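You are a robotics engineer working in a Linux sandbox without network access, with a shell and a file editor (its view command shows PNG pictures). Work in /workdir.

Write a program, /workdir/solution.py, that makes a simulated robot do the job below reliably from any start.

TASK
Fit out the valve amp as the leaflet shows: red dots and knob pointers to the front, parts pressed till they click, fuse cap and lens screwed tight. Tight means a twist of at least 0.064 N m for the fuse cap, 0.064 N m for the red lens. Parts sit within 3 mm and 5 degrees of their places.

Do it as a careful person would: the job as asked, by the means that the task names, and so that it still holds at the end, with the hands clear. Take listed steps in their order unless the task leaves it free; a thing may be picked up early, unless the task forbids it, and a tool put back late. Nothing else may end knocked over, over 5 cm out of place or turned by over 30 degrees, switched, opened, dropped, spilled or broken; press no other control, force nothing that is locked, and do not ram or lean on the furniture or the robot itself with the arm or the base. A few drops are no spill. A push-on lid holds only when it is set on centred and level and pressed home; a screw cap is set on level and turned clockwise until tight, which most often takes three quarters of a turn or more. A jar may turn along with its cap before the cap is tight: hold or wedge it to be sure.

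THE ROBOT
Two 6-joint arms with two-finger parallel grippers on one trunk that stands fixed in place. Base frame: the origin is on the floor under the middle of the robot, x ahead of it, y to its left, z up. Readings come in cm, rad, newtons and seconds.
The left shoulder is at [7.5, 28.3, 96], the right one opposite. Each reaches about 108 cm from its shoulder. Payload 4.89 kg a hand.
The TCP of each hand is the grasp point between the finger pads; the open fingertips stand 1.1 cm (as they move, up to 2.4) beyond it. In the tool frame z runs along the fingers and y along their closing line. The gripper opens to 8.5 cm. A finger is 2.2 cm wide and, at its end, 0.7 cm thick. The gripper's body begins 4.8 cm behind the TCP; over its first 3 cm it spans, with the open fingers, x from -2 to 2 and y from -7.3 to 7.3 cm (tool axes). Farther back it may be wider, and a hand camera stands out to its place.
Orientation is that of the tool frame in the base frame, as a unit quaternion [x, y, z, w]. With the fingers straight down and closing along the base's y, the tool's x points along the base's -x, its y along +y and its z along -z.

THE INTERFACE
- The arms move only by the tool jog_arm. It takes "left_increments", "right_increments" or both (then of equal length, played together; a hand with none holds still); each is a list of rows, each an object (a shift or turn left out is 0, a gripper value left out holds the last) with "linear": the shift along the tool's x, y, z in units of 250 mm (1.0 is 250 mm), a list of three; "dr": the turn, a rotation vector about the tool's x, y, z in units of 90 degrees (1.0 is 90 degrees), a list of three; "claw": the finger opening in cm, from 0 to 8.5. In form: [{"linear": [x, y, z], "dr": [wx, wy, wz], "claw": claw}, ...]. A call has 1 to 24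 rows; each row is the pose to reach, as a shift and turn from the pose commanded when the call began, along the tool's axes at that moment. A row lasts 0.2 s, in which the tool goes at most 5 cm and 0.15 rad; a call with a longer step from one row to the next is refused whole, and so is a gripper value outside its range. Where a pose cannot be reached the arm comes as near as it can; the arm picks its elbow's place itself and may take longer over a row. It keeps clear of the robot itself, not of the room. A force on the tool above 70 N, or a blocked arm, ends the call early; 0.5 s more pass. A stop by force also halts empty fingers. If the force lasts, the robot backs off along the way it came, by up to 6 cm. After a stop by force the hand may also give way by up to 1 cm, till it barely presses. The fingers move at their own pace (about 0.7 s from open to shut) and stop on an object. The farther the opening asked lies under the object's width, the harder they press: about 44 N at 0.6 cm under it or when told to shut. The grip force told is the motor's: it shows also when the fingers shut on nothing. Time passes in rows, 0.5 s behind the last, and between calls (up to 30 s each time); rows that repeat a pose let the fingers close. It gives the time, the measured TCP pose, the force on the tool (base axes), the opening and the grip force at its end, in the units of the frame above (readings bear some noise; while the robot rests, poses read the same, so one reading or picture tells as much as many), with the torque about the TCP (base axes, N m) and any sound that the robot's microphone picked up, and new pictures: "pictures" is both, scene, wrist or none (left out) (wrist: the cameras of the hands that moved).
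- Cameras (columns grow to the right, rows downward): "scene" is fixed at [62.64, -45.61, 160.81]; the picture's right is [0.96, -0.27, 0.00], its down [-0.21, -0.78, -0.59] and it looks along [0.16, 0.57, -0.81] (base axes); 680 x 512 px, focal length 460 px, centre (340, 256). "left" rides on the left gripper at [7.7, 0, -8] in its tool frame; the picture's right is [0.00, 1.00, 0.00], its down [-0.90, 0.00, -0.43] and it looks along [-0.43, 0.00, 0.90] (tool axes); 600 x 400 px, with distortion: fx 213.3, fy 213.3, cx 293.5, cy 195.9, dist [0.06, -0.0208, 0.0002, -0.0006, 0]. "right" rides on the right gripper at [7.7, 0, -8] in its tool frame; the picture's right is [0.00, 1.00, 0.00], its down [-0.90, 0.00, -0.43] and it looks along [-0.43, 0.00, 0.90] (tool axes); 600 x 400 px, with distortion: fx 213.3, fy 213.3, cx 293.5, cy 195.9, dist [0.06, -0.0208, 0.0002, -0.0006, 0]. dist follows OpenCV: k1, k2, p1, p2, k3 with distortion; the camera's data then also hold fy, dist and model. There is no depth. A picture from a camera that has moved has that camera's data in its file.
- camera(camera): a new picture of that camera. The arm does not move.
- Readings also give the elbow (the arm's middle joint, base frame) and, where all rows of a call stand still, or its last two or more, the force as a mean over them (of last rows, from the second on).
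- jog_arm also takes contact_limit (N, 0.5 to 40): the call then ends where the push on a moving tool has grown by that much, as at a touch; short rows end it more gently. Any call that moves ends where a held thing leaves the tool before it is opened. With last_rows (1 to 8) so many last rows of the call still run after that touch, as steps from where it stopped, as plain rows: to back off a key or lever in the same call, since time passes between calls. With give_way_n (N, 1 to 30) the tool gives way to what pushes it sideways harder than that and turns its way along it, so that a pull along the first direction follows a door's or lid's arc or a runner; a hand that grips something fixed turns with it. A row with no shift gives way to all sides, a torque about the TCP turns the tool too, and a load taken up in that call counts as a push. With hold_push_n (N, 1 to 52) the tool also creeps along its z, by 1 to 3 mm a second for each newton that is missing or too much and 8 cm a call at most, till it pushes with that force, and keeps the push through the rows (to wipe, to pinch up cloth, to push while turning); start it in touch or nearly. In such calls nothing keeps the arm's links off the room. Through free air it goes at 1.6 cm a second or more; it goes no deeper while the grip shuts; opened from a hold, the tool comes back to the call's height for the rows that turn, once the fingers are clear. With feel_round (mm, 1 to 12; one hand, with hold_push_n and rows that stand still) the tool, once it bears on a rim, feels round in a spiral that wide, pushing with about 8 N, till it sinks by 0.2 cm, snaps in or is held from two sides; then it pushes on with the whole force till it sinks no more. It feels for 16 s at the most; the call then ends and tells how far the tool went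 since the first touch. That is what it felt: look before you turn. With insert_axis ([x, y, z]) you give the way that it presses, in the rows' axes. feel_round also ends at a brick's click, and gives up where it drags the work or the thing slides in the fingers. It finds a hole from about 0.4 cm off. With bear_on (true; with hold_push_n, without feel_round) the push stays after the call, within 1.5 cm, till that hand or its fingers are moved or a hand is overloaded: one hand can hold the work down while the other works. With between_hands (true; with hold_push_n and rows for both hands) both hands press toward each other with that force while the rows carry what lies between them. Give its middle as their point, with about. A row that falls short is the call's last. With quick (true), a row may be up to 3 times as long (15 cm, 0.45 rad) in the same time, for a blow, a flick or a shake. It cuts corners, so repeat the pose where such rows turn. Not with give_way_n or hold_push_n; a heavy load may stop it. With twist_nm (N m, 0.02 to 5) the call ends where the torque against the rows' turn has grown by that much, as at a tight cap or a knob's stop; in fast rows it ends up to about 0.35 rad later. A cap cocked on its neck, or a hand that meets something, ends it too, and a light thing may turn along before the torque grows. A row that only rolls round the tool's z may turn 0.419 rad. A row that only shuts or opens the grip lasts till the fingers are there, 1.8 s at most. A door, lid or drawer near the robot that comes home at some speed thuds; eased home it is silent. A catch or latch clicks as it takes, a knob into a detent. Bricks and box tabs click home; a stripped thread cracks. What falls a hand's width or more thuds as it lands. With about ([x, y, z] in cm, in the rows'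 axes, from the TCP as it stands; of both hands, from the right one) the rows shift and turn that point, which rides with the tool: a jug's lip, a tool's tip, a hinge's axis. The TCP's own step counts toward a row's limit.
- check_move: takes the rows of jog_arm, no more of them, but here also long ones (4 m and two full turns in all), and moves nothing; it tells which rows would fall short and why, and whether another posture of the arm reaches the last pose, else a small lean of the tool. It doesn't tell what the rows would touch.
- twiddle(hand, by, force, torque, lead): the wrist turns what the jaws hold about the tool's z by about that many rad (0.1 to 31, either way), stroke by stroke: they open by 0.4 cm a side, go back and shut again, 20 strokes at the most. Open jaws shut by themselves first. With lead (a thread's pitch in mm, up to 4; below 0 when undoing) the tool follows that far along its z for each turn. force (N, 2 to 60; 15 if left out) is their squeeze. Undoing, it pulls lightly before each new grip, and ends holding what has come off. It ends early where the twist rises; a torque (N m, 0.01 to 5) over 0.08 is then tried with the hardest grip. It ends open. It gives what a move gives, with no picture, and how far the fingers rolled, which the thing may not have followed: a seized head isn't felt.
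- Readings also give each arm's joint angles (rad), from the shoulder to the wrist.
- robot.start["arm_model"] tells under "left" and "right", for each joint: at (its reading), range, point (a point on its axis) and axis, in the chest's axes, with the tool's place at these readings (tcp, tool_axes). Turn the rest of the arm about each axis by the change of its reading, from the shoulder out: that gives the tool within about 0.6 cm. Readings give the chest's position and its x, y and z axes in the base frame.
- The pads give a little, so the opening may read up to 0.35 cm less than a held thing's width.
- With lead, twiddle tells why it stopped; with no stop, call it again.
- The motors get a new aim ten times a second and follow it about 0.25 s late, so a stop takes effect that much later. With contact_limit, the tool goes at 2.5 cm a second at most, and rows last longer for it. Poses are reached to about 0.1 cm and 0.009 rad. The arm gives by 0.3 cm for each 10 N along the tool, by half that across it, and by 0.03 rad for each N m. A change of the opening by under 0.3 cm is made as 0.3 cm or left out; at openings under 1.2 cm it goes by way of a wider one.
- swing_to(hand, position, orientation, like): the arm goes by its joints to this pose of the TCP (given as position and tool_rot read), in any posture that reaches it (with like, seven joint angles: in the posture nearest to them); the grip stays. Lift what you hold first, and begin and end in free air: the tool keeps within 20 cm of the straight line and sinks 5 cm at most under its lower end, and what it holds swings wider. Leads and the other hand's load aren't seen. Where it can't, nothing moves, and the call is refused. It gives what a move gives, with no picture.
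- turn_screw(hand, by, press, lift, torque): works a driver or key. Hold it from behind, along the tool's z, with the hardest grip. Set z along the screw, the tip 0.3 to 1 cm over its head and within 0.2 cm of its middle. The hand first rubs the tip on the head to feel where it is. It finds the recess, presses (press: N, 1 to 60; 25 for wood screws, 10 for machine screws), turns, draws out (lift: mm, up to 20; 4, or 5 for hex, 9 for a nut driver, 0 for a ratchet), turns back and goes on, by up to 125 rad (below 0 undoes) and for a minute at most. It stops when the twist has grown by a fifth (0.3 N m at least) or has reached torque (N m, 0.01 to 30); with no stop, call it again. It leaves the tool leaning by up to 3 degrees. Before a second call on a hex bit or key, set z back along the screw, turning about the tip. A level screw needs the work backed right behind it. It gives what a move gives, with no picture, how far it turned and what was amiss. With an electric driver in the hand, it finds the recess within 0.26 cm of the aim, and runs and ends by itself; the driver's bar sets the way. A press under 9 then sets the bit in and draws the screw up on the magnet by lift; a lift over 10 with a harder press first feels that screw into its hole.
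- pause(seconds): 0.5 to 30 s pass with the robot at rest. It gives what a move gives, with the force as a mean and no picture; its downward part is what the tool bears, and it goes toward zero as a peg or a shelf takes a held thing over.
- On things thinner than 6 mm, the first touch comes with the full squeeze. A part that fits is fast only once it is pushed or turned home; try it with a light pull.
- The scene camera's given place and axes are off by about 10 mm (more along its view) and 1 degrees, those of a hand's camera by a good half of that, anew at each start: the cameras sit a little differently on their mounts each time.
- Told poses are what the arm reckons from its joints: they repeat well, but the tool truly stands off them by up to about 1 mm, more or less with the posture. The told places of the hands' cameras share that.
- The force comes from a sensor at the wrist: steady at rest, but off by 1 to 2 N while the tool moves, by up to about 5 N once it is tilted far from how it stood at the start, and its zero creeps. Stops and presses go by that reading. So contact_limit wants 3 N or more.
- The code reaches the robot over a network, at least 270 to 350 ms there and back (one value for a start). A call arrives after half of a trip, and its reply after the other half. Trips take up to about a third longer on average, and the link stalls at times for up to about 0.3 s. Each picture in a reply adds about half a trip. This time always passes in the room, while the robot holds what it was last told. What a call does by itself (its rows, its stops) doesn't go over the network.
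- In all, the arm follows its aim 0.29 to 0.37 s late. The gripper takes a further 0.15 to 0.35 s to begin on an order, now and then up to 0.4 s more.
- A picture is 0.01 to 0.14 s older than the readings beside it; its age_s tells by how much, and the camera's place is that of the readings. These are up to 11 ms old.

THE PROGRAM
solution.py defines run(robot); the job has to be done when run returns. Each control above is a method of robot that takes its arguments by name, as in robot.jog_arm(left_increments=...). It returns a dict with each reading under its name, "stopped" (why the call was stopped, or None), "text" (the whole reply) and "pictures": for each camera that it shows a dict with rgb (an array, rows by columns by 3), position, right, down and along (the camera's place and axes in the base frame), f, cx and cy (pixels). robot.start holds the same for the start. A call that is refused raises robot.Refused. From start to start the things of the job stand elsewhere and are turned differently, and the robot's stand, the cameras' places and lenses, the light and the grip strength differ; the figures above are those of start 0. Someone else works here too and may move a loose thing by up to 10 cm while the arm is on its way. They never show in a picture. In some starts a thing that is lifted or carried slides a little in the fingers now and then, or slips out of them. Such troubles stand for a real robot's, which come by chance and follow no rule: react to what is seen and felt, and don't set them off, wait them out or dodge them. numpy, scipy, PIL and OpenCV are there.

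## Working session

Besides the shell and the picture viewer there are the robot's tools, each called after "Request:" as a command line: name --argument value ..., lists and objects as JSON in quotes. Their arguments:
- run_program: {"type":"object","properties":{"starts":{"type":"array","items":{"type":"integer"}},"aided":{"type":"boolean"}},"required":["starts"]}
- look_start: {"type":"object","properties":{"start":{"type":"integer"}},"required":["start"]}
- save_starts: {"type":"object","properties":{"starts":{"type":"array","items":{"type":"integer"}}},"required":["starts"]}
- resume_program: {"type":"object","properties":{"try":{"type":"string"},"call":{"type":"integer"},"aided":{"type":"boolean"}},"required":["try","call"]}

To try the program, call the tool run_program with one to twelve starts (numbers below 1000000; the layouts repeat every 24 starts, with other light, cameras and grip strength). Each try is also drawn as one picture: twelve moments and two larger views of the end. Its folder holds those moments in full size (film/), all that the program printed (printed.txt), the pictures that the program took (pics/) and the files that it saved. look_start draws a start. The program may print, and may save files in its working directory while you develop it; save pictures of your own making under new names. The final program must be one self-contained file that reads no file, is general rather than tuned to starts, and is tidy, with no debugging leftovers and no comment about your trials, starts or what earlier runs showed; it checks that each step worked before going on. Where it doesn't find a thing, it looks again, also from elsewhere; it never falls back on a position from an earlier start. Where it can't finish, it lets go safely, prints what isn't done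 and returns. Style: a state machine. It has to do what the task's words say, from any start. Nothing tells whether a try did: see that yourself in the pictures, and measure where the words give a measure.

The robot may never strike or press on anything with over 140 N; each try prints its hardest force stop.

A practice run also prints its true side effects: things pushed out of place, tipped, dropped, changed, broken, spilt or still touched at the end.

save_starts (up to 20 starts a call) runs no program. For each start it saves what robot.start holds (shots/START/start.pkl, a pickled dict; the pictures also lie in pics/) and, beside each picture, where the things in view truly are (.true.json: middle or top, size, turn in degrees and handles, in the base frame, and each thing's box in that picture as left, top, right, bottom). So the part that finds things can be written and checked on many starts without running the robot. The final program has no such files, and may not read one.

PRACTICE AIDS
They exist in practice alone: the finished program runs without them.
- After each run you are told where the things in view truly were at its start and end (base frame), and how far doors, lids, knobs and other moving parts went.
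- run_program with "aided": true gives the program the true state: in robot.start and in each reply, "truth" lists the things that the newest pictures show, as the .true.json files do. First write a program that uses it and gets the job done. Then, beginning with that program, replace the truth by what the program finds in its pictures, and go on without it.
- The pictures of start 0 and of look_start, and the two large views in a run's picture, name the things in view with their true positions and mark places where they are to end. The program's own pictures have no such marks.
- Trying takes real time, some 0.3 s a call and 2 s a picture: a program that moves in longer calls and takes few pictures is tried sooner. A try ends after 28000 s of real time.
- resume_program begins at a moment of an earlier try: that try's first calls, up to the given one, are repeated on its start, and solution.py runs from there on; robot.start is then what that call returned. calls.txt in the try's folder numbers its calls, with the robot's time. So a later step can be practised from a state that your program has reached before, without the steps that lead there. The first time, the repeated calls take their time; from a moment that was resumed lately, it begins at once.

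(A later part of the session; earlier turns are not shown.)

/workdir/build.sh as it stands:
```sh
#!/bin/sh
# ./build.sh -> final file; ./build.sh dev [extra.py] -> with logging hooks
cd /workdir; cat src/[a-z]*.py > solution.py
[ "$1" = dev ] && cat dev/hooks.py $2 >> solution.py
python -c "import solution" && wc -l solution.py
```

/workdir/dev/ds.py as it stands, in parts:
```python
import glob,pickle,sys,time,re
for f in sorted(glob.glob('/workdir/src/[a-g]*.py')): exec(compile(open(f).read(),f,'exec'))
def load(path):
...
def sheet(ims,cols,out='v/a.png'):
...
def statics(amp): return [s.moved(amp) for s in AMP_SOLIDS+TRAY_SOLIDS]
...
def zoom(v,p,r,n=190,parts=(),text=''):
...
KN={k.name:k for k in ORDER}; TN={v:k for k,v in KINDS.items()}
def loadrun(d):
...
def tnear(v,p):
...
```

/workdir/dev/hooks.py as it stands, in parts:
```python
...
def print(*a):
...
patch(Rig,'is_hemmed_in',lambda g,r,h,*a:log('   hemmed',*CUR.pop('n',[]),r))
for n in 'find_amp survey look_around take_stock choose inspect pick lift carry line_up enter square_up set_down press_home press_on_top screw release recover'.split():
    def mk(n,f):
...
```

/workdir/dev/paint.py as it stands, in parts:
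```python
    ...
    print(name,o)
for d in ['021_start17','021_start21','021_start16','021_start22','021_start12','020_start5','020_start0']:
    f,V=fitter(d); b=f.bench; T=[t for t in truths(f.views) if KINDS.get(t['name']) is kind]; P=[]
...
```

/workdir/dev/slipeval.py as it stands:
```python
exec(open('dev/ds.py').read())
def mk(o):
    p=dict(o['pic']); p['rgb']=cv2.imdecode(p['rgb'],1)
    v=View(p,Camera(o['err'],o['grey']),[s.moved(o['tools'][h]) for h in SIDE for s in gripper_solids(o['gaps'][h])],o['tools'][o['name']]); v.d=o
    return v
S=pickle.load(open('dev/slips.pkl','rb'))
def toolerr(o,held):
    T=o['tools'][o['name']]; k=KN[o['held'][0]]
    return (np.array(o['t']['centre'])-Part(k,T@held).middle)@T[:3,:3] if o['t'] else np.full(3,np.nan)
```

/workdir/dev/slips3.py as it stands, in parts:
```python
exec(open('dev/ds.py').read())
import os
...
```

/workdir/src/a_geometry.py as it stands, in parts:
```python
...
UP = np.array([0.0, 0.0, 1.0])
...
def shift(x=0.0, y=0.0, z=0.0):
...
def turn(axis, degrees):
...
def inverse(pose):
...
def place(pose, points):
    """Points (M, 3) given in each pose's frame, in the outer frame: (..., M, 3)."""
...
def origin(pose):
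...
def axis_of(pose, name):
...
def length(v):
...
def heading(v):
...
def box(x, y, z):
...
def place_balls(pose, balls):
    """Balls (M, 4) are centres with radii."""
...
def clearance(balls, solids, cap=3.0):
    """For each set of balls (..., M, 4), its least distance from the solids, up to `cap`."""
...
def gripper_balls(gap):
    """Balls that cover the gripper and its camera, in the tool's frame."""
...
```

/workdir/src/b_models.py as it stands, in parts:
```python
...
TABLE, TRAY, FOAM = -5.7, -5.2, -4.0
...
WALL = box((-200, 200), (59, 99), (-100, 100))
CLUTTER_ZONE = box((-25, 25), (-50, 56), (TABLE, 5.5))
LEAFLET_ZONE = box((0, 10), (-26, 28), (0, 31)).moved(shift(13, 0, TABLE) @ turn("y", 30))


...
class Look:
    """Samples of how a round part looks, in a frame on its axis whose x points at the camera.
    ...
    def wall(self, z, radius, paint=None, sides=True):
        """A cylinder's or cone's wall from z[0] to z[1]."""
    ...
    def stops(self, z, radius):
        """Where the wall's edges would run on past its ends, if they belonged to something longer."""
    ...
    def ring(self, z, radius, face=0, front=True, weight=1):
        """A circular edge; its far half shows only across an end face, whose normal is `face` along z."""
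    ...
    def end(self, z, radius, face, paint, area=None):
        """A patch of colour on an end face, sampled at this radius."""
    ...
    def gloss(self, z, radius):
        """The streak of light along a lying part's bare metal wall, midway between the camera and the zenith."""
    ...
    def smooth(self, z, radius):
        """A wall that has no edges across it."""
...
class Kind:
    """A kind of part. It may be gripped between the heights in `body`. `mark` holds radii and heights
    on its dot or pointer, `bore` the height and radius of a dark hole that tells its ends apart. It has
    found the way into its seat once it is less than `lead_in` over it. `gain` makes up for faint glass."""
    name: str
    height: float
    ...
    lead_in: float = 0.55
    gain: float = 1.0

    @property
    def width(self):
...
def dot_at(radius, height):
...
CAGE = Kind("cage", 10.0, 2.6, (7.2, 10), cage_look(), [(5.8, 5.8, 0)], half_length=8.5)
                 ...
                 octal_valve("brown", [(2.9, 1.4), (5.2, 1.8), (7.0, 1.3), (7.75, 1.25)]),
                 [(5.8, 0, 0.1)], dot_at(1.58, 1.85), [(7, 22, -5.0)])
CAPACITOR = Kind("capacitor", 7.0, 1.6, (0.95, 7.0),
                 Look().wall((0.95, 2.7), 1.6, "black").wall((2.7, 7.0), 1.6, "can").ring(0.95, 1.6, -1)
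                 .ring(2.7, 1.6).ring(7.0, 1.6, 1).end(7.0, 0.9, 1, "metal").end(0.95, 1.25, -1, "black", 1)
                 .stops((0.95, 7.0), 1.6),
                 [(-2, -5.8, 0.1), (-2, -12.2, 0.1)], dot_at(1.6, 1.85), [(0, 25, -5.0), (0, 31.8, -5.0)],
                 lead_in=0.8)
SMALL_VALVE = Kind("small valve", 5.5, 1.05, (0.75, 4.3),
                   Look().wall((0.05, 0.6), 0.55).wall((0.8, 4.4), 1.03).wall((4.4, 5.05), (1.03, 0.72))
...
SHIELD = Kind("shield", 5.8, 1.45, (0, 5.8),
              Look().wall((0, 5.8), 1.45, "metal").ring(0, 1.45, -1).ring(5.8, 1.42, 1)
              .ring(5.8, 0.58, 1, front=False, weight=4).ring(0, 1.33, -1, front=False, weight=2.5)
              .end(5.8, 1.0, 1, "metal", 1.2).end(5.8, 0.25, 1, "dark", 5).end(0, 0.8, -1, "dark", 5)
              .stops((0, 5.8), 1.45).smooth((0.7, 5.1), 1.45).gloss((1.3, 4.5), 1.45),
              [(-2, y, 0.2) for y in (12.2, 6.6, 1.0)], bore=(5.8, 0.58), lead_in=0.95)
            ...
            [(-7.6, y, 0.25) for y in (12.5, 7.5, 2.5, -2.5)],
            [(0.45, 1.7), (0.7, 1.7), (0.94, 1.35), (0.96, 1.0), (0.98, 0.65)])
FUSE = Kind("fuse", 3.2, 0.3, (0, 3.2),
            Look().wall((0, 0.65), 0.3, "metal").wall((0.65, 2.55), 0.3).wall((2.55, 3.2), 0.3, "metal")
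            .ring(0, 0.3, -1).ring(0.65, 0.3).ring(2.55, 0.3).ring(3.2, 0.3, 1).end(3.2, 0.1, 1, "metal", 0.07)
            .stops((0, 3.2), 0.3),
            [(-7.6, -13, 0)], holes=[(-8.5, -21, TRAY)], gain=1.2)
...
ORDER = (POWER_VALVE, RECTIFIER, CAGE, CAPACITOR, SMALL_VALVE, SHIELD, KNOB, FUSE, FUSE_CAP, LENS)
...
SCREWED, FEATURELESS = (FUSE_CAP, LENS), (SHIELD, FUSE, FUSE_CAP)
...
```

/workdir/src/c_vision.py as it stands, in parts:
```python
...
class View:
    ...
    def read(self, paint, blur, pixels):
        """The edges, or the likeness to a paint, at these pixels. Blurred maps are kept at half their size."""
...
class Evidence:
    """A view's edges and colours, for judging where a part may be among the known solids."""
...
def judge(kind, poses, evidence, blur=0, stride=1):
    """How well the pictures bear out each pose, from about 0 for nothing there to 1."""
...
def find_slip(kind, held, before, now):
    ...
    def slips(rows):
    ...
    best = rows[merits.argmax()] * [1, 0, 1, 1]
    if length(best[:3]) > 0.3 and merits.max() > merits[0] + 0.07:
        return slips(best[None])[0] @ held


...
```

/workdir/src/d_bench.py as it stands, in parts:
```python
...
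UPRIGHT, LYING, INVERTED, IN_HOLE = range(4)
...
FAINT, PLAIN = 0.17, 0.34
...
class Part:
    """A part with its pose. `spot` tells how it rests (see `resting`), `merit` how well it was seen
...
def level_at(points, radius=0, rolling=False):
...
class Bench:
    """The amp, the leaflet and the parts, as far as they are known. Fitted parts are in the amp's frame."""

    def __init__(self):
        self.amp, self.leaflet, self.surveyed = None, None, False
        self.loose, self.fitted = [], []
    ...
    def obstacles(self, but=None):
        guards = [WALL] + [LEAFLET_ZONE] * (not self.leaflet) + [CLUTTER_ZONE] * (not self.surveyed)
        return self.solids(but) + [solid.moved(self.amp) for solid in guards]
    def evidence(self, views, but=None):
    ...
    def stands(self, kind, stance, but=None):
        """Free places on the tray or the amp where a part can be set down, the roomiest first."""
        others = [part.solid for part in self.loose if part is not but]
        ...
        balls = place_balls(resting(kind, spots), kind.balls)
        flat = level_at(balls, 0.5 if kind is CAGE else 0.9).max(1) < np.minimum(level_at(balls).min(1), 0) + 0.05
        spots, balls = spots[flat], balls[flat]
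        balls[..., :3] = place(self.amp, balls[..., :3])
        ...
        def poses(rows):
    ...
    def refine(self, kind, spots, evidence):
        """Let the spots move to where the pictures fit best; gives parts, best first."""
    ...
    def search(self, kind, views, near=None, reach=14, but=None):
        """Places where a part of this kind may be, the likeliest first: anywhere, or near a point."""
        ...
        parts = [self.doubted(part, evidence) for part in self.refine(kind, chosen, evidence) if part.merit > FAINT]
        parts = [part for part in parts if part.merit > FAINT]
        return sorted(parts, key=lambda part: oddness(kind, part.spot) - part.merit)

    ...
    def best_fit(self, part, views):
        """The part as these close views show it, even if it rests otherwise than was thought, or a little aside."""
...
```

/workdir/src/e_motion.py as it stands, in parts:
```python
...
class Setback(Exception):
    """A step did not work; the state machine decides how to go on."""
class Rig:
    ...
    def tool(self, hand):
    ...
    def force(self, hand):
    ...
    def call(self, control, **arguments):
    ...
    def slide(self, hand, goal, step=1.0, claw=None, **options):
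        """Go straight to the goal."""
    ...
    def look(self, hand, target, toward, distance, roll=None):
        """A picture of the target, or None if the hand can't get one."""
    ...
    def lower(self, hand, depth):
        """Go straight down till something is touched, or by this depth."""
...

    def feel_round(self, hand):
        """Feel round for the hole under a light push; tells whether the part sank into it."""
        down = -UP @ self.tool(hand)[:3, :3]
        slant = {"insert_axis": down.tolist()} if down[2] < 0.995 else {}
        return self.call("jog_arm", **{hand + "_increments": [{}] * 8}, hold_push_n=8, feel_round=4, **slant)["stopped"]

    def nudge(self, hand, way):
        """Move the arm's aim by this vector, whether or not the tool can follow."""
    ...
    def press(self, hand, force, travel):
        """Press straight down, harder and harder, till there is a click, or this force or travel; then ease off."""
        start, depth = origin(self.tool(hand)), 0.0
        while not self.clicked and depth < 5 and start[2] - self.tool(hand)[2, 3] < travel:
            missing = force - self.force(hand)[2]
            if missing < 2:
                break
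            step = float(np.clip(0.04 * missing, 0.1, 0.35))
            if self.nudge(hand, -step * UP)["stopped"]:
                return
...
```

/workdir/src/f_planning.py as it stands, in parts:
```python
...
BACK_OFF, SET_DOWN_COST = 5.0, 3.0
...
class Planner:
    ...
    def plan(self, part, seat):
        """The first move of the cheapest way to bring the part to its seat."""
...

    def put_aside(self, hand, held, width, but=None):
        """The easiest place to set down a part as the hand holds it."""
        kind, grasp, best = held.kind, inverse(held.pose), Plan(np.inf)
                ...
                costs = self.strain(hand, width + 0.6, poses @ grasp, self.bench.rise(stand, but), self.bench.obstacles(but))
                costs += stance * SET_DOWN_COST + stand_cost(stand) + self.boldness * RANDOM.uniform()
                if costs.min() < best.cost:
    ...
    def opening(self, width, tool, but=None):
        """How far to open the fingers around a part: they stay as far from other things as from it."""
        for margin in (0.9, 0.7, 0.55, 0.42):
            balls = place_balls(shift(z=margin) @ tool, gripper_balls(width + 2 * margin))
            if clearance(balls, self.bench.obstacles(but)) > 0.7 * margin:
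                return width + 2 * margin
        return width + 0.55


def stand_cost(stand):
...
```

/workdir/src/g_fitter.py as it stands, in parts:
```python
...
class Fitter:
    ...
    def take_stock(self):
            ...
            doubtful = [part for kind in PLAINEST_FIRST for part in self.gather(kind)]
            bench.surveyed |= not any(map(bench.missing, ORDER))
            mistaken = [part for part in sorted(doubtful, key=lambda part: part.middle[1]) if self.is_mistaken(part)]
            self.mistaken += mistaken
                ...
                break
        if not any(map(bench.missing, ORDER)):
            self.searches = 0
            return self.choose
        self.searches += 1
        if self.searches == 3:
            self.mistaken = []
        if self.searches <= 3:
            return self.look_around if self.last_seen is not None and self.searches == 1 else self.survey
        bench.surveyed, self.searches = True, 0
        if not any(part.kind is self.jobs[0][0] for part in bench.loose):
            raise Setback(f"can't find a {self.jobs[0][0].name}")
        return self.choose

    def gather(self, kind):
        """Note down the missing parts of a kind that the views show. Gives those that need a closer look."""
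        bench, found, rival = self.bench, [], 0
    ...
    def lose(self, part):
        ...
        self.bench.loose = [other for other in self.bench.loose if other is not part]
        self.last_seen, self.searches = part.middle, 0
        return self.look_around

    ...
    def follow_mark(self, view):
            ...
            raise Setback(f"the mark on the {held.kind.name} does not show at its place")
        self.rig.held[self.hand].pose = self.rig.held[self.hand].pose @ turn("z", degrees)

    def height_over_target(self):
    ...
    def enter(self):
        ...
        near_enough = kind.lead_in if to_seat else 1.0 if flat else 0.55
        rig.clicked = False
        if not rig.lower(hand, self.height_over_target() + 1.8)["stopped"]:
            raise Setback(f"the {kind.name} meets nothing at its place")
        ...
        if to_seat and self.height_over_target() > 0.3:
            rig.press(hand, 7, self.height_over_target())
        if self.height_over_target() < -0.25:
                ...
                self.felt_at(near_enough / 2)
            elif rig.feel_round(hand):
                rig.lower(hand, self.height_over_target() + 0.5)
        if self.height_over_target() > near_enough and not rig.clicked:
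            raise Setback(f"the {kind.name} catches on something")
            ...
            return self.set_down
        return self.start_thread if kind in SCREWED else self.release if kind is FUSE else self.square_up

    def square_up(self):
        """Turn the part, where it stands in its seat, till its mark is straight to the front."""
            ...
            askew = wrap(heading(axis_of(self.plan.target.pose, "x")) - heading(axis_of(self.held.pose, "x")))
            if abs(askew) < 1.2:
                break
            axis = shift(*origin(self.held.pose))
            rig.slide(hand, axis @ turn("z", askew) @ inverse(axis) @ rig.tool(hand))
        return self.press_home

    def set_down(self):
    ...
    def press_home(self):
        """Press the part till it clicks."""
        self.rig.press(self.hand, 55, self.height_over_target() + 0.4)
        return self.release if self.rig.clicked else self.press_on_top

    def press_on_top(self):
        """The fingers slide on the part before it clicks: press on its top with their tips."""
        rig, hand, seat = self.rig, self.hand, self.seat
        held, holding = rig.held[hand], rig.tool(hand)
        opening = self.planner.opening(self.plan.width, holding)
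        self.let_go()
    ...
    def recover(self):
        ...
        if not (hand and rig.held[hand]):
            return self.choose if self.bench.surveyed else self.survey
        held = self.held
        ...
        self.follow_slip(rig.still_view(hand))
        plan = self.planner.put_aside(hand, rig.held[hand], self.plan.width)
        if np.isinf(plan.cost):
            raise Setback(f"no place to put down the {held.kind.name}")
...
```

```bash
cd /workdir && python - <<'E'
import re
s=open('src/b_models.py').read()
a=s.index('CAPACITOR = Kind'); b=s.index('SMALL_VALVE = Kind')
s=s[:a]+'''CAPACITOR = Kind("capacitor", 7.0, 1.6, (1.05, 7.0),
                 Look().wall((1.05, 2.8), 1.55, "black").wall((2.8, 7.0), 1.55, "can").ring(1.08, 1.55, -1)
                 .ring(2.8, 1.55).ring(6.97, 1.51, 1).end(7.0, 0.9, 1, "metal").end(1.05, 1.25, -1, "black", 1)
                 .stops((1.05, 7.0), 1.55),
                 [(-2, -5.8, 0.1), (-2, -12.2, 0.1)], dot_at(1.56, 1.85), [(0, 25, -5.0), (0, 31.8, -5.0)],
                 lead_in=0.9)
'''+s[b:]
open('src/b_models.py','w').write(s)
E
cat > /tmp/a.py <<'E'
exec(open('dev/slipeval.py').read())
import copy
for k in ORDER:
    if k is CAGE: continue
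    W=[]
    for g,o in S:
        if o['held'][0]==k.name and o['t'] and length(toolerr(o,g['held'][1]))<.35 and len(W)<40:
            v=mk(o); P=v.tool@g['held'][1]; P=shift(*(o['t']['centre']-Part(k,P).middle))@P; W.append((Evidence(v,[]),P))
    def sc(s,dz):
        L=copy.copy(k.look); t=[x.copy() for x in k.look.table]; t[0][:,0,:2]*=s; L.__dict__['table']=tuple(t); kk=replace(k,look=L)
        return np.mean([judge(kk,(P@shift(z=dz))[None],[e])[0] for e,P in W])
    print('%12s'%k.name,len(W),'scale',np.round([sc(s,0) for s in(.9,.94,.97,1,1.03,1.06)],2),'dz',np.round([sc(1,z) for z in(-.2,-.1,0,.1,.2)],2))
E
python /tmp/a.py
```

```text
 power valve 34 scale [0.17 0.18 0.19 0.19 0.18 0.14] dz [0.2  0.2  0.19 0.19 0.2 ]
   rectifier 17 scale [0.11 0.14 0.16 0.16 0.15 0.12] dz [0.13 0.15 0.16 0.17 0.17]
   capacitor 40 scale [0.07 0.13 0.18 0.19 0.16 0.09] dz [0.07 0.13 0.19 0.15 0.09]
 small valve 40 scale [0.19 0.18 0.16 0.15 0.15 0.15] dz [0.12 0.12 0.15 0.2  0.2 ]
      shield 40 scale [0.09 0.11 0.12 0.09 0.05 0.03] dz [0.03 0.08 0.09 0.07 0.01]
        knob 40 scale [0.21 0.22 0.22 0.22 0.2  0.17] dz [0.19 0.22 0.22 0.17 0.15]
        fuse 12 scale [-0.01 -0.01 -0.   -0.01 -0.02 -0.02] dz [-0.   -0.02 -0.01  0.03  0.05]
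    fuse cap 1 scale [0.12 0.13 0.15 0.15 0.14 0.13] dz [0.15 0.14 0.15 0.09 0.09]
        lens 1 scale [0.1  0.06 0.03 0.02 0.01 0.03] dz [0.   0.01 0.02 0.05 0.1 ]
```

```bash
cd /workdir && cat > /tmp/a.py <<'E'
exec(open('dev/ds.py').read())
import copy
W={}
for d in ('022_start1','022_start2','022_start14','022_start21','022_start23','021_start12','021_start22'):
    D,V=loadrun(d); st=statics(D['amp'])
    for i,v in enumerate(V):
        if v.d['state']=='pick':
            n,P,spot=v.d['part']; p=Part(KN[n],P,spot); t=tnear(v,p)
            if t and length(p.middle-t['centre'])<.4 and n in('shield','capacitor','small valve'):
                P=shift(*(t['centre']-p.middle))@P
                for u in V[i-2:i]: W.setdefault((n,spot[3]==LYING),[]).append((Evidence(u,st),P))
for (n,ly),w in sorted(W.items()):
    k=KN[n]; w=w[:50]
    def sc(s,dz):
        L=copy.copy(k.look); t=[x.copy() for x in k.look.table]; t[0][:,0,:2]*=s; L.__dict__['table']=tuple(t); kk=replace(k,look=L)
        return np.mean([judge(kk,(P@shift(z=dz))[None],[e])[0] for e,P in w])
    print('%12s'%k.name,ly,len(w),'scale',np.round([sc(s,0) for s in(.9,.94,.97,1,1.03,1.06)],2),'dz',np.round([sc(1,z) for z in(-.2,-.1,0,.1,.2)],2))
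E
python /tmp/a.py
```

```text
   capacitor False 30 scale [0.11 0.2  0.26 0.28 0.25 0.17] dz [0.16 0.24 0.28 0.24 0.17]
   capacitor True 36 scale [0.22 0.26 0.28 0.28 0.26 0.21] dz [0.18 0.26 0.28 0.22 0.15]
      shield False 16 scale [0.32 0.32 0.3  0.26 0.21 0.17] dz [0.21 0.26 0.26 0.23 0.18]
      shield True 50 scale [0.35 0.38 0.38 0.35 0.3  0.26] dz [0.28 0.34 0.35 0.29 0.22]
 small valve False 42 scale [0.25 0.25 0.24 0.23 0.22 0.21] dz [0.22 0.22 0.23 0.25 0.26]
 small valve True 6 scale [0.27 0.29 0.31 0.32 0.32 0.3 ] dz [0.29 0.32 0.32 0.3  0.24]
```

```bash
cd /workdir && cp -r src /tmp/src_022 && grep -ho "cag[0-9]*" runs/02[0-2]_start*/log.txt | grep -v "cag$" | sort | uniq -c | tr '\n' ' '; python - <<'E'
def sub(f,a,b,n=1):
    s=open(f).read(); assert s.count(a)>=1,(f,a); assert n==0 or s.count(a)==n,(f,a,s.count(a)); open(f,'w').write(s.replace(a,b))
B,C,D,E,F,G=['src/'+x+'.py' for x in('b_models','c_vision','d_bench','e_motion','f_planning','g_fitter')]
sub(B,'''Look().wall((0, 5.8), 1.45, "metal").ring(0, 1.45, -1).ring(5.8, 1.42, 1)
              .ring(5.8, 0.58, 1, front=False, weight=4).ring(0, 1.33, -1, front=False, weight=2.5)''','''Look().wall((0, 5.8), 1.39, "metal").ring(0, 1.39, -1).ring(5.77, 1.36, 1)
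              .ring(5.77, 0.56, 1, front=False, weight=4).ring(0, 1.28, -1, front=False, weight=2.5)''')
sub(B,'.stops((0, 5.8), 1.45).smooth((0.7, 5.1), 1.45).gloss((1.3, 4.5), 1.45)','.stops((0, 5.8), 1.39).smooth((0.7, 5.1), 1.39).gloss((1.3, 4.5), 1.39)')
sub(B,'lead_in=0.9)','lead_in=0.74)')
sub(B,'''    found the way into its seat once it is less than `lead_in` over it. `gain` makes up for faint glass."""''','''    found the way into its seat once it is less than `lead_in` over it. `gain` makes up for faint glass.
    In the fingers, its mark's direction may be misjudged by up to `haze` degrees."""''')
sub(B,'    gain: float = 1.0\n','    gain: float = 1.0\n    haze: float = 0.0\n')
sub(B,'[(7, 22, -5.0)])','[(7, 22, -5.0)], haze=2.2)')
sub(B,'(0.98, 0.65)])','(0.98, 0.65)], haze=2.5)')
# slip: discount what the first picture also prefers
sub(C,'''    if length(best[:3]) > 0.3 and merits.max() > merits[0] + 0.07:
        return slips(best[None])[0] @ held
''','''    poses = slips(np.array([0 * best, best])) @ held
    bias = max(np.diff(judge(kind, before.tool @ poses, [Evidence(before, [])]))[0], 0)
    if length(best[:3]) > 0.3 and merits.max() > merits[0] + 0.07 + bias:
        return poses[1]
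''')
# no lying on the amp
sub(D,'''        flat = level_at(balls, 0.5 if kind is CAGE else 0.9).max(1) < np.minimum(level_at(balls).min(1), 0) + 0.05
''','''        highest = FOAM if stance == LYING else 0
        flat = level_at(balls, 0.5 if kind is CAGE else 0.9).max(1) < np.minimum(level_at(balls).min(1), highest) + 0.05
''')
sub(D,'"""Free places on the tray or the amp where a part can be set down, the roomiest first."""','"""Free places where a part can be set down, the roomiest first. It is never laid where it could roll off."""')
sub(F,'''        for margin in (0.9, 0.7, 0.55, 0.42):
            balls = place_balls(shift(z=margin) @ tool, gripper_balls(width + 2 * margin))
            if clearance(balls, self.bench.obstacles(but)) > 0.7 * margin:
                return width + 2 * margin
        return width + 0.55
''','''        solids, way_in = self.bench.obstacles(but), tool @ shift(z=-np.array([0, 0.7, 1.5, 3]))
        tightest = np.minimum(clearance(place_balls(way_in, gripper_balls(width + 0.55)), solids) - 0.03, 0.3)
        for margin in (0.9, 0.7, 0.55, 0.42):
            balls = gripper_balls(width + 2 * margin)
            if (clearance(place_balls(shift(z=margin) @ tool, balls), solids) > 0.7 * margin
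                    and (clearance(place_balls(way_in, balls), solids) > tightest).all()):
                return width + 2 * margin
        return width + 0.55
''')
sub(F,'''    def put_aside(self, hand, held, width, but=None):
        """The easiest place to set down a part as the hand holds it."""''','''    def put_aside(self, hand, held, width, but=None, rather=UPRIGHT):
        """The easiest place to set down a part as the hand holds it, if possible in the stance `rather`."""''')
sub(F,'costs += stance * SET_DOWN_COST + stand_cost(stand)','costs += (stance != rather) * 2 * SET_DOWN_COST + stand_cost(stand)')
sub(E,'''    def feel_round(self, hand):
        """Feel round for the hole under a light push; tells whether the part sank into it."""
        down = -UP @ self.tool(hand)[:3, :3]
        slant = {"insert_axis": down.tolist()} if down[2] < 0.995 else {}
        return self.call("jog_arm", **{hand + "_increments": [{}] * 8}, hold_push_n=8, feel_round=4, **slant)["stopped"]
''','''    def feel_round(self, hand, millimetres):
        """Feel round for the hole under a light push; tells whether the part sank into it."""
        down = -UP @ self.tool(hand)[:3, :3]
        slant = {"insert_axis": down.tolist()} if down[2] < 0.995 else {}
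        rows = {hand + "_increments": [{}] * 8}
        return self.call("jog_arm", **rows, hold_push_n=8, feel_round=millimetres, **slant)["stopped"]

    def give_way(self, hand, free):
        """Go along with a push from the side till the force is about what it was in free air."""
        for _ in range(4):
            aside = (self.force(hand) - free) * [1, 1, 0]
            if length(aside) > 3:
                self.nudge(hand, 0.02 * aside)
''')
sub(E,'''        """Press straight down, harder and harder, till there is a click, or this force or travel; then ease off."""
        start, depth = origin(self.tool(hand)), 0.0
        while not self.clicked and depth < 5 and start[2] - self.tool(hand)[2, 3] < travel:
            missing = force - self.force(hand)[2]
            if missing < 2:
                break
            step = float(np.clip(0.04 * missing, 0.1, 0.35))
''','''        """Press down harder and harder till it clicks, slides, or has gone this far or hard; then ease off."""
        start, depth, last = origin(self.tool(hand)), 0.0, 0.0
        while not self.clicked and depth < 5 and start[2] - self.tool(hand)[2, 3] < travel:
            now = self.force(hand)[2]
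            if now > force - 2 or 20 < now < last + 2:
                break
            step, last = float(np.clip(0.04 * (force - now), 0.1, 0.35)), now
''')
sub(G,'''        self.rig.held[self.hand].pose = self.rig.held[self.hand].pose @ turn("z", degrees)
''','''        in_hand = self.rig.held[self.hand]
        since_gripped = degrees + heading(axis_of(inverse(self.as_gripped[0]) @ in_hand.pose, "x"))
        in_hand.pose = in_hand.pose @ turn("z", degrees - np.clip(0.6 * since_gripped, -held.kind.haze, held.kind.haze))
''')
sub(G,'''        rig.clicked = False
        if not rig.lower''','''        rig.clicked, free = False, rig.force(hand)
        if not rig.lower''')
sub(G,'rig.press(hand, 7, self.height_over_target())','rig.press(hand, 11, self.height_over_target())')
sub(G,'''            elif rig.feel_round(hand):
                rig.lower(hand, self.height_over_target() + 0.5)
''','''            elif rig.feel_round(hand, 2 if to_seat and kind is CAPACITOR else 4):
                rig.lower(hand, self.height_over_target() + 0.5)
            rig.give_way(hand, free)
''')
sub(G,'''        return self.start_thread if kind in SCREWED else self.release if kind is FUSE else self.square_up

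    def square_up(self):''','''        return self.start_thread if kind in SCREWED else self.release if kind is FUSE else self.press_home

    def square_up(self):''')
sub(G,'''            if abs(askew) < 1.2:
                break
            axis = shift(*origin(self.held.pose))
            rig.slide(hand, axis @ turn("z", askew) @ inverse(axis) @ rig.tool(hand))
        return self.press_home
''','''            if abs(askew) < 1:
                break
            axis = shift(*origin(self.held.pose))
            rig.slide(hand, axis @ turn("z", askew) @ inverse(axis) @ rig.tool(hand))
''')
sub(G,'''        """Press the part till it clicks."""
''','''        """Press the part till it clicks."""
        self.square_up()
''')
sub(G,'''        rig, hand, seat = self.rig, self.hand, self.seat
        held, holding''','''        rig, hand, seat = self.rig, self.hand, self.seat
        self.square_up()
        held, holding''')
sub(G,'''        plan = self.planner.put_aside(hand, rig.held[hand], self.plan.width)
''','''        plan = self.planner.put_aside(hand, rig.held[hand], self.plan.width, rather=self.setbacks % 2)
''')
sub('dev/hooks.py',' enter square_up set_down',' enter set_down')
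E
```

```text
     20 cag0       1 cag23       1 cag43       5 cag45       1 cag46       2 cag48       2 cag49       3 cag50       2 cag51       1 cag52       1 cag53 
```

```bash
cd /workdir && cat > dev/sub.py <<'E'
def sub(f,a,b,n=1):
    s=open(f).read(); assert s.count(a)>=1,(f,a); assert n==0 or s.count(a)==n,(f,a,s.count(a)); open(f,'w').write(s.replace(a,b))
A,B,C,D,E,F,G=['/workdir/src/'+x+'.py' for x in('a_geometry','b_models','c_vision','d_bench','e_motion','f_planning','g_fitter')]
H='/workdir/dev/hooks.py'
E
python - <<'EOF'
exec(open('dev/sub.py').read())
sub(G,'rather=self.setbacks % 2)','rather=rather)')
sub(G,'''        plan = self.planner.put_aside(hand, rig.held[hand], self.plan.width, rather''','''        rather = UPRIGHT if self.plan.target.spot is None else LYING
        plan = self.planner.put_aside(hand, rig.held[hand], self.plan.width, rather''')
sub(G,'''        self.rig.press(self.hand, 55, self.height_over_target() + 0.4)
        return self.release if self.rig.clicked else self.press_on_top
''','''        height = self.height_over_target()
        self.rig.press(self.hand, 55, height + 0.4)
        if self.rig.clicked:
            return self.release
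        self.felt_at(height)
        with suppress(Setback):
            self.square_up()
        return self.press_on_top
''')
sub(G,'''        rig, hand, seat = self.rig, self.hand, self.seat
        self.square_up()
''','''        rig, hand, seat = self.rig, self.hand, self.seat
''')
sub(B,'CLUTTER_ZONE = box((-25, 25), (-50, 56), (TABLE, 5.5))\n','CLUTTER_ZONE = box((-25, 25), (-50, 56), (TABLE, 5.5))\nFALLEN_CAGE_ZONE = box((-25, 25), (-50, 56), (TABLE, 12))\n')
sub(D,'''    """The amp, the leaflet and the parts, as far as they are known. Fitted parts are in the amp's frame."""''','''    """The amp, the leaflet and the parts, as far as they are known. Fitted parts are in the amp's frame.

    `unseen` is the room in which there may be parts that have not been found yet."""''')
sub(D,'self.amp, self.leaflet, self.surveyed = None, None, False','self.amp, self.leaflet, self.unseen = None, None, CLUTTER_ZONE')
sub(D,'[CLUTTER_ZONE] * (not self.surveyed)','[self.unseen] * bool(self.unseen)')
sub(D,'''        parts = [part for part in parts if part.merit > FAINT]
''','''        parts = [part for part in parts if part.merit > (1.75 if kind is CAGE else 1) * FAINT]
''')
sub(G,'''            bench.surveyed |= not any(map(bench.missing, ORDER))
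''','''            if not any(map(bench.missing, ORDER)):
                bench.unseen = None
''')
sub(G,'''        self.searches += 1
        if self.searches == 3:
            self.mistaken = []
        if self.searches <= 3:
            return self.look_around if self.last_seen is not None and self.searches == 1 else self.survey
        bench.surveyed, self.searches = True, 0
        if not any(part.kind is self.jobs[0][0] for part in bench.loose):
            raise Setback(f"can't find a {self.jobs[0][0].name}")
        return self.choose
''','''        self.searches += 1
        if self.searches == 3:
            self.mistaken = []
        can_go_on = any(part.kind is self.jobs[0][0] for part in bench.loose)
        if self.searches <= (3 if can_go_on else 5):
            return self.look_around if self.last_seen is not None and self.searches == 1 else self.survey
        if not can_go_on:
            print(f"can't find a {self.jobs[0][0].name}")
            return self.give_up
        bench.unseen, self.searches = None, 0
        return self.choose
''')
sub(G,'''        self.last_seen, self.searches = part.middle, 0
''','''        self.bench.unseen = FALLEN_CAGE_ZONE if part.kind is CAGE else CLUTTER_ZONE
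        self.last_seen, self.searches = part.middle, 0
''')
sub(G,'return self.choose if self.bench.surveyed else self.survey','return self.survey if self.bench.unseen else self.choose')
EOF
grep -n "surveyed" src/*.py dev/*.py | cut -c1-140; cat dev/plantest.py; ./build.sh dev
```

```text
dev/plantest.py:14:    b,V=scene(f); b.surveyed=True; T=truths(V); out=[]; pl=Planner(b); t0=time.time()
exec(open('dev/ds.py').read())
from multiprocessing import Pool
class FakeRig(Rig):
    def __init__(s,b,tools):
        class R: start={}
        Rig.__init__(s,R,b)
        for h in SIDE: s.setp(h,tools[h]); s.readings[h+'_finger_gap']=8.5
    def setp(s,h,T): s.readings[h+'_tool_rot']=Rotation.from_matrix(T[:3,:3]).as_quat(); s.readings[h+'_position']=origin(T)
    def fly(s,h,g,c=None):
        try: s.route(h,g,c)
        except Setback: s.bad.append(s.tag+h[0])
        s.setp(h,g)
def job(f):
    b,V=scene(f); b.surveyed=True; T=truths(V); out=[]; pl=Planner(b); t0=time.time()
    m0=__import__('resource').getrusage(0).ru_maxrss//1024
    rig=FakeRig(b,V[-1].d['tools']); rig.bad=[]; rig.tag='0'
    for p in b.loose:
        if p.kind.mark and p.stance!=LYING:
            t=[t for t in T if np.allclose(t['centre'],p.true)][0]; p.pose=p.pose@turn('z',t['yaw']-90-heading(axis_of(p.pose,'x'))); p.marked=True
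    for kind in ORDER:
        for s in kind.seats:
            seat=b.seat(kind,s); C=[p for p in b.loose if p.kind is kind]
            p=max(C,key=lambda p:np.isfinite(pl.strains(p,p)).mean()); txt=kind.name[:3]+' '
            for k in range(4):
                P=pl.plan(p,seat)
                if np.isinf(P.cost): P=pl.rescue(p); txt+='RESCUE'
                if np.isinf(P.cost): txt+='FAIL'; break
                txt+='%s%d'%(P.hand[0],round(angle(axis_of(P.grasp,'z'),-UP)))+('(%.0f)'%P.cost if P.cost>6 and k==0 else '')
                h=P.hand; rig.bad=[]; tool=p.pose@P.grasp; rig.tag='!pick'; rig.readings[h+'_finger_gap']=P.width+1.4
                rig.travel(h,tool@shift(z=-BACK_OFF),P.width+1.4); rise=b.rise(p,p); b.loose.remove(p); rig.readings[h+'_finger_gap']=P.width
                rig.held[h]=replace(p,pose=inverse(P.grasp)); rig.setp(h,shift(z=rise)@tool); rig.tag='!carry'
                rig.travel(h,shift(z=b.rise(P.target))@P.target.pose@P.grasp); rig.held[h]=None; rig.setp(h,P.target.pose@P.grasp@shift(z=-BACK_OFF)); txt+=''.join(rig.bad)
                b.loose.append(p)
                if P.target.spot is None: break
                txt+='>%s%.0f,%.0f>'%('ULIH'[int(P.target.stance)],*P.target.spot[:2])
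                b.loose.remove(p); p=P.target; p.marked=bool(kind.mark) and p.stance!=LYING; b.loose.append(p)
            b.loose.remove(p); b.fitted.append(Part(kind,inverse(b.amp)@seat.pose))
            if '>' in txt or 'FAIL' in txt or '(' in txt or '!' in txt or not txt.endswith(('l0','r0')): out.append(txt)
    return f[-18:-11]+' %.0fs %dMB>%dMB '%(time.time()-t0,m0,__import__('resource').getrusage(0).ru_maxrss//1024)+' | '.join(out)
with Pool(2) as p:
    for r in p.imap(job,[SETS[int(i)] for i in sys.argv[1:]]): print(r,flush=True)
2301 solution.py
```

```bash
cd /workdir && sed -i 's/b.surveyed=True/b.unseen=None/' dev/plantest.py && time python dev/plantest.py 8 0 1 2 3 5 9 10 2>&1 | cut -c1-420
```

```text
start41 35s 108MB>142MB pow l15 | rec l15 | cag l30 | cap l45(11)>H0,25>l0 | cap l45(11)>H0,32>l0 | shi r38(7) | shi r60(15)>U-9,24>l0 | shi RESCUEr90>L-10,-34>l38 | kno r30(7) | kno r15 | kno r15 | kno r15
start25 48s 109MB>171MB cag l15 | cap l90(13)>L4,23>l45>H0,25>l0 | cap l60(12)>H0,32>l0 | sma l53(11)>H-8,28>l0 | shi r38(9) | shi r90(16)>L-10,-34>l38 | shi RESCUEr90>L-10,-34>l38 | kno l15 | kno r15
_start7 56s 142MB>178MB cag r15 | cap l45(11)>H0,25>l0 | cap l45(12)>H0,32>l0 | sma RESCUEFAIL | shi r60(12)>U-9,26>l0 | shi r90(15)>L-10,-34>r38 | shi r90(14)>L-9,23>l45
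_start8 43s 171MB>181MB cag l15 | cap l53(11)>H0,25>l0 | cap l45(10)>H0,25>l0 | shi r38(9) | shi l105(15)>L-9,23>l38 | shi r105(15)>L-10,-34>l38 | kno r15 | kno r15 | kno l15(7)
start10 41s 181MB>190MB cag l15 | cap l60(13)>H0,25>l0 | shi r30(8) | shi r38(9) | shi r90(15)>L-10,-34>r38
start13 41s 178MB>178MB cag l30 | cap l60(12)>H0,32>l0 | cap l60(13)>H0,32>l0 | shi r38(10) | shi r90(15)>L-10,-34>l38 | shi RESCUEr90>L-10,-34>r38 | kno r15
start18 38s 190MB>192MB cag l15 | cap l60(11)>H0,32>l0 | cap l45(12)>H0,32>l0 | shi r30(8) | shi r60(13)>U-9,26>l0 | shi RESCUEr90>L-10,-34>r45
start20 51s 178MB>190MB cag l15 | cap l45(10)>H0,32>l0 | cap l60(13)>H0,25>l0 | shi l60(13)>U-9,34>l0 | shi r105(15)>L-9,23>l38 | shi r105(15)>L-9,23>l38
real	3m6.068s
user	5m54.625s
sys	0m1.104s
```

```bash
cd /workdir && f(){ awk -v a=$2 -v b=$3 '$1>=a && $1<=b' runs/022_start$1/log.txt | grep -v "  amp\|stock\|held" | cut -c1-140; echo; }; f 7 920 1400; f 1 1050 1420
```

```text
 921 ## small valve fitted
 950   exam l 6 small valve [ -6.4  17.1 227.7   1.   -0.   -0.7] m0.25 ERR[-1.22 -0.57  0.02] tilt90
 950   plan 4.2 left tilt100 lean11 tip0.9 w 2.1 -> [ -9.5  24.  270.    1.    0.    0. ]
 967    call 7 F [ 0.3 -0.2  3.1] M0.020 gap 2.68   the force on the tool change
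 969 ## pick: touched something at the small valve
 998   exam l 6 small valve [ -6.4  17.1 227.8   1.   -0.1  -0.3] m0.23 ERR[-1.21 -0.59 -0.05] tilt90
 998   plan 4.4 left tilt106 lean17 tip0.9 w 2.1 -> [-9.5 24.  90.   1.   0.   0. ]
1013    call 7 F [-0.3 -1.   3.9] M-0.010 gap 2.68   the force on the tool change
1015 ## pick: touched something at the small valve
1047   exam l 6 small valve [ -6.4  17.1 227.    1.   -0.1  -0.2] m0.21 ERR[-1.25 -0.56 -0.07] tilt90
1047   plan 4.4 left tilt101 lean12 tip0.9 w 2.1 -> [-9.5 31.  90.   1.   0.   0. ]
1061    call 7 F [-0.5  0.2  3. ] M0.030 gap 2.64   the force on the tool change
1063 ## pick: touched something at the small valve
1090   exam l 6 small valve [ -6.4  17.1 226.8   1.   -0.1  -0. ] m0.22 ERR[-1.23 -0.54 -0.06] tilt90
1090   plan 4.6 left tilt106 lean17 tip0.9 w 2.1 -> [-1.5 35.  90.   1.   0.   0. ]
1105    call 7 F [-0.6 -0.1  3.7] M0.020 gap 2.68   the force on the tool change
1107 ## pick: touched something at the small valve
1107 ## the small valve is no longer where it was
1205   exam l 0 small valve [-11.4   6.3 468.2   1.   -0.1  -3.2] m0.24 ERR[-9.43 -0.27 -6.74] tilt0 yaw-70.8
1219   exam l 0 small valve [-11.8   3.3 298.9   1.   -0.1  -0.5] m0.21 ERR[-9.79 -3.28 -6.47] tilt0 yaw-60.1
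1235   exam l 0 small valve [-11.4  12.1 460.5   1.   -0.1   0.9] m0.22 ERR[-9.4  -0.05 -6.8 ] tilt0 yaw-79.5
1297   exam l 2 small valve [ -5.5  17.9 212.3   1.   -0.1  -0.1] m0.31 ERR[-0.16  0.14 -0.07] tilt90
1326   exam l 6 small valve [ -5.4  17.8 205.9   1.   -0.1   0.4] m0.23 ERR[-0.11  0.06 -0.08] tilt90
1326   plan 4.4 left tilt98 lean15 tip0.8 w 2.1 -> [  6.  21. 180.   1.   0.   0.]
1364    call 4.5 F [0.2 0.  1.8] M0.030 gap 2.04 over-0.12  the force on the tool change
1398   exam l 5 small valve [  5.9  21.1 179.3   1.   -0.    3.7] m0.36 ERR[-0.07 -0.02  0.04] tilt90
1398   plan 14.3 left tilt45 lean49 tip2.3 w 2.1 -> [ -8.   28.5 180.    3.    0.    0. ]

1077   mark 7 ERR[-1.23 -0.61  1.14] tilt90
1077   plan 5.7 left tilt0 lean0 tip1.5 w 2.1 -> [ -8.   22.5 180.    3.    0.    0. ]
1083 ## pick: the small valve does not show at its place
1093   exam l 2 small valve [ -7.1  29.  180.    3.   -0.    0. ] m0.21 ERR[-0.78 -0.35  1.13] tilt90
1120   mark 7 ERR[-0.78 -0.35  1.13] tilt90
1120   plan 6.0 left tilt0 lean0 tip1.5 w 2.1 -> [ -8.   34.5 180.    3.    0.    0. ]
1130    call 7 F [ 0.  -0.3  2.4] M-0.020 gap 3.95   the force on the tool change
1133 ## pick: touched something at the small valve
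1142   exam l 2 small valve [ -7.1  28.9 180.    3.   -0.    0. ] m0.18 ERR[-0.78 -0.43  1.12] tilt90
1169   mark 7 ERR[-0.78 -0.43  1.12] tilt90
1169   plan 6.2 left tilt0 lean0 tip1.9 w 2.1 -> [ -8.   28.5 180.    3.    0.    0. ]
1202    call 4.5 F [-0.5 -0.6  1.3] M0.000 gap 1.72 over0.03  the force on the tool change
1215   exam l 2 small valve [-8.9 28.  29.3  1.  -0.1 -2.2] m0.46 ERR[ 0.   -0.09 -0.06] tilt90
1215   plan 13.2 left tilt53 lean35 tip3.1 w 2.1 -> [ -8.   28.5 180.    3.    0.    0. ]
1248    call 4.5 F [-0.5 -1.9  1.7] M0.020 gap 2.0 over0.48  the force on the tool change
1262   exam l 2 small valve [-6.3 28.2 52.   1.   0.1 -2.5] m0.34 ERR[-1.23  0.03  0.36] tilt115
1262   plan 12.8 left tilt53 lean39 tip2.2 w 2.1 -> [ -8.   34.5 180.    3.    0.    0. ]
1274    call 7 F [-0.8 -0.4  2. ] M0.050 gap 3.95   the force on the tool change
1276 ## pick: touched something at the small valve
1309   exam l 6 small valve [-5.3 28.1 -3.8  1.  -0.1 -0.2] m0.36 ERR[-0.14  0.04 -0.  ] tilt116
1309   plan 16.1 left tilt90 lean11 tip1.8 w 2.1 -> [ -9.5  34.  270.    1.    0.    0. ]
1335    call 4.5 F [-0.9 -0.7  1.6] M0.000 gap 2.0 over0.36  the force on the tool change
1370   exam l 6 small valve [ -9.5  35.  273.    1.    0.1  -2.1] m0.33 ERR[0.06 1.04 0.13] tilt90
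1370   plan 12.4 left tilt45 lean45 tip2.1 w 2.1 -> [ -8.   22.5 180.    3.    0.    0. ]
1408    call 4.5 F [ 0.6 -1.3  0.8] M0.020 gap 2.03 over-0.72  the force on the tool change
1408   FELT 0 ERR[ 0.01  0.12 -0.35] tilt3 yaw18.0
```

```bash
cd /workdir && cat > /tmp/a.py <<'E'
exec(open('dev/ds.py').read())
ims=[]
for d,t0,t1 in (('022_start7',921,951),('022_start7',1297,1327),('022_start1',1035,1078)):
    D,V=loadrun(d); W=[v for v in V if t0<v.d['time']<t1 and v.d['state'] in('inspect','take_stock')]
    b=Bench(); b.amp=D['amp']; b.unseen=None; x=W[0].d
    b.loose=[Part(KN[n],P,s) for n,P,s in x['loose']]; b.fitted=[Part(KN[n],P) for n,P in x['fitted']]
    n,P,s=x['part']; p=min(b.loose,key=lambda q:length(origin(q.pose)-origin(P))); t=tnear(W[0],p); c=place(inverse(b.amp),[t['centre']])[0]
    ev=b.evidence(W,p); print(d,len(W),p.spot.round(1),c.round(1),t['yaw'],t['tilt'])
    R=b.refine(p.kind,np.array([[c[0],c[1],h,1,0,0] for h in range(0,360,20)]),ev)
    print('  true start',[(q.spot.round(1).tolist(),round(q.merit,2)) for q in R[:3]])
    q=b.best_fit(p,W[:3]); print('  best_fit',q.spot.round(1),round(q.merit,2),q.lead)
    q=b.search(p.kind,W[:3],p.middle,5,p); print('  search',[(q.spot.round(1).tolist(),round(q.merit,2)) for q in q[:3]])
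    for v in W[:5]: ims.append(zoom(v,t['centre'],4,240,R[:1] if len(ims)%2 else []))
sheet(ims,5)
E
python /tmp/a.py
```

```text
022_start7 6 [-6.500e+00  1.710e+01  2.279e+02  1.000e+00 -1.000e-01 -7.000e-01] [-5.2 17.6 -4.2] 116.0 90
  true start [([-5.4, 17.7, 207.9, 1.0, -0.1, 0.3], np.float64(0.25)), ([-5.8, 17.8, 37.2, 1.0, -0.1, 1.1], np.float64(0.25)), ([-5.5, 18.1, 25.8, 1.0, -0.2, -2.6], np.float64(0.25))]
  best_fit [ -6.4  17.1 227.    1.   -0.    0.7] 0.26 0.011596929522139393
  search [([-6.6, 17.5, 218.2, 1.0, -0.1, 1.9], np.float64(0.26)), ([-6.6, 17.4, 42.2, 1.0, -0.2, -1.4], np.float64(0.25)), ([-6.6, 17.1, 283.0, 1.0, -0.1, 0.1], np.float64(0.25))]
022_start7 6 [-5.500e+00  1.790e+01  2.123e+02  1.000e+00 -1.000e-01 -1.000e-01] [-5.3 17.7 -4.2] 113.0 90
  true start [([-5.5, 17.9, 203.4, 1.0, -0.1, -0.6], np.float64(0.26)), ([-5.6, 18.1, 218.3, 1.0, -0.0, 0.9], np.float64(0.24)), ([-5.5, 18.3, 20.4, 1.0, -0.1, -4.3], np.float64(0.24))]
  best_fit [-5.700e+00  1.830e+01  2.033e+02  1.000e+00 -1.000e-01 -1.100e+00] 0.27 0.02341855127394246
  search [([-6.5, 17.3, 224.7, 1.0, -0.1, 1.8], np.float64(0.27)), ([-6.8, 17.5, 108.1, 1.0, 0.0, 2.2], np.float64(0.26)), ([-6.8, 17.2, 285.3, 1.0, 0.1, -3.1], np.float64(0.26))]
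022_start1 7 [ -8.   28.5 180.    3.    0.    0. ] [-6.3 29.3 -3.3] -46.0 90
  true start [([-6.2, 29.5, 42.4, 1.0, -0.0, -1.9], np.float64(0.33)), ([-6.3, 29.5, 222.7, 1.0, -0.0, 0.9], np.float64(0.33)), ([-6.3, 29.5, 225.7, 1.0, -0.1, 0.9], np.float64(0.32))]
  best_fit [-6.2 29.9 29.3  1.  -0.   1.2] 0.35 0.038502321461402145
  search [([-6.4, 29.9, 31.1, 1.0, 0.1, 0.1], np.float64(0.33)), ([-5.9, 29.8, 41.5, 1.0, -0.0, -0.9], np.float64(0.33)), ([-6.6, 29.6, 39.6, 1.0, 0.2, -1.1], np.float64(0.33))]
```

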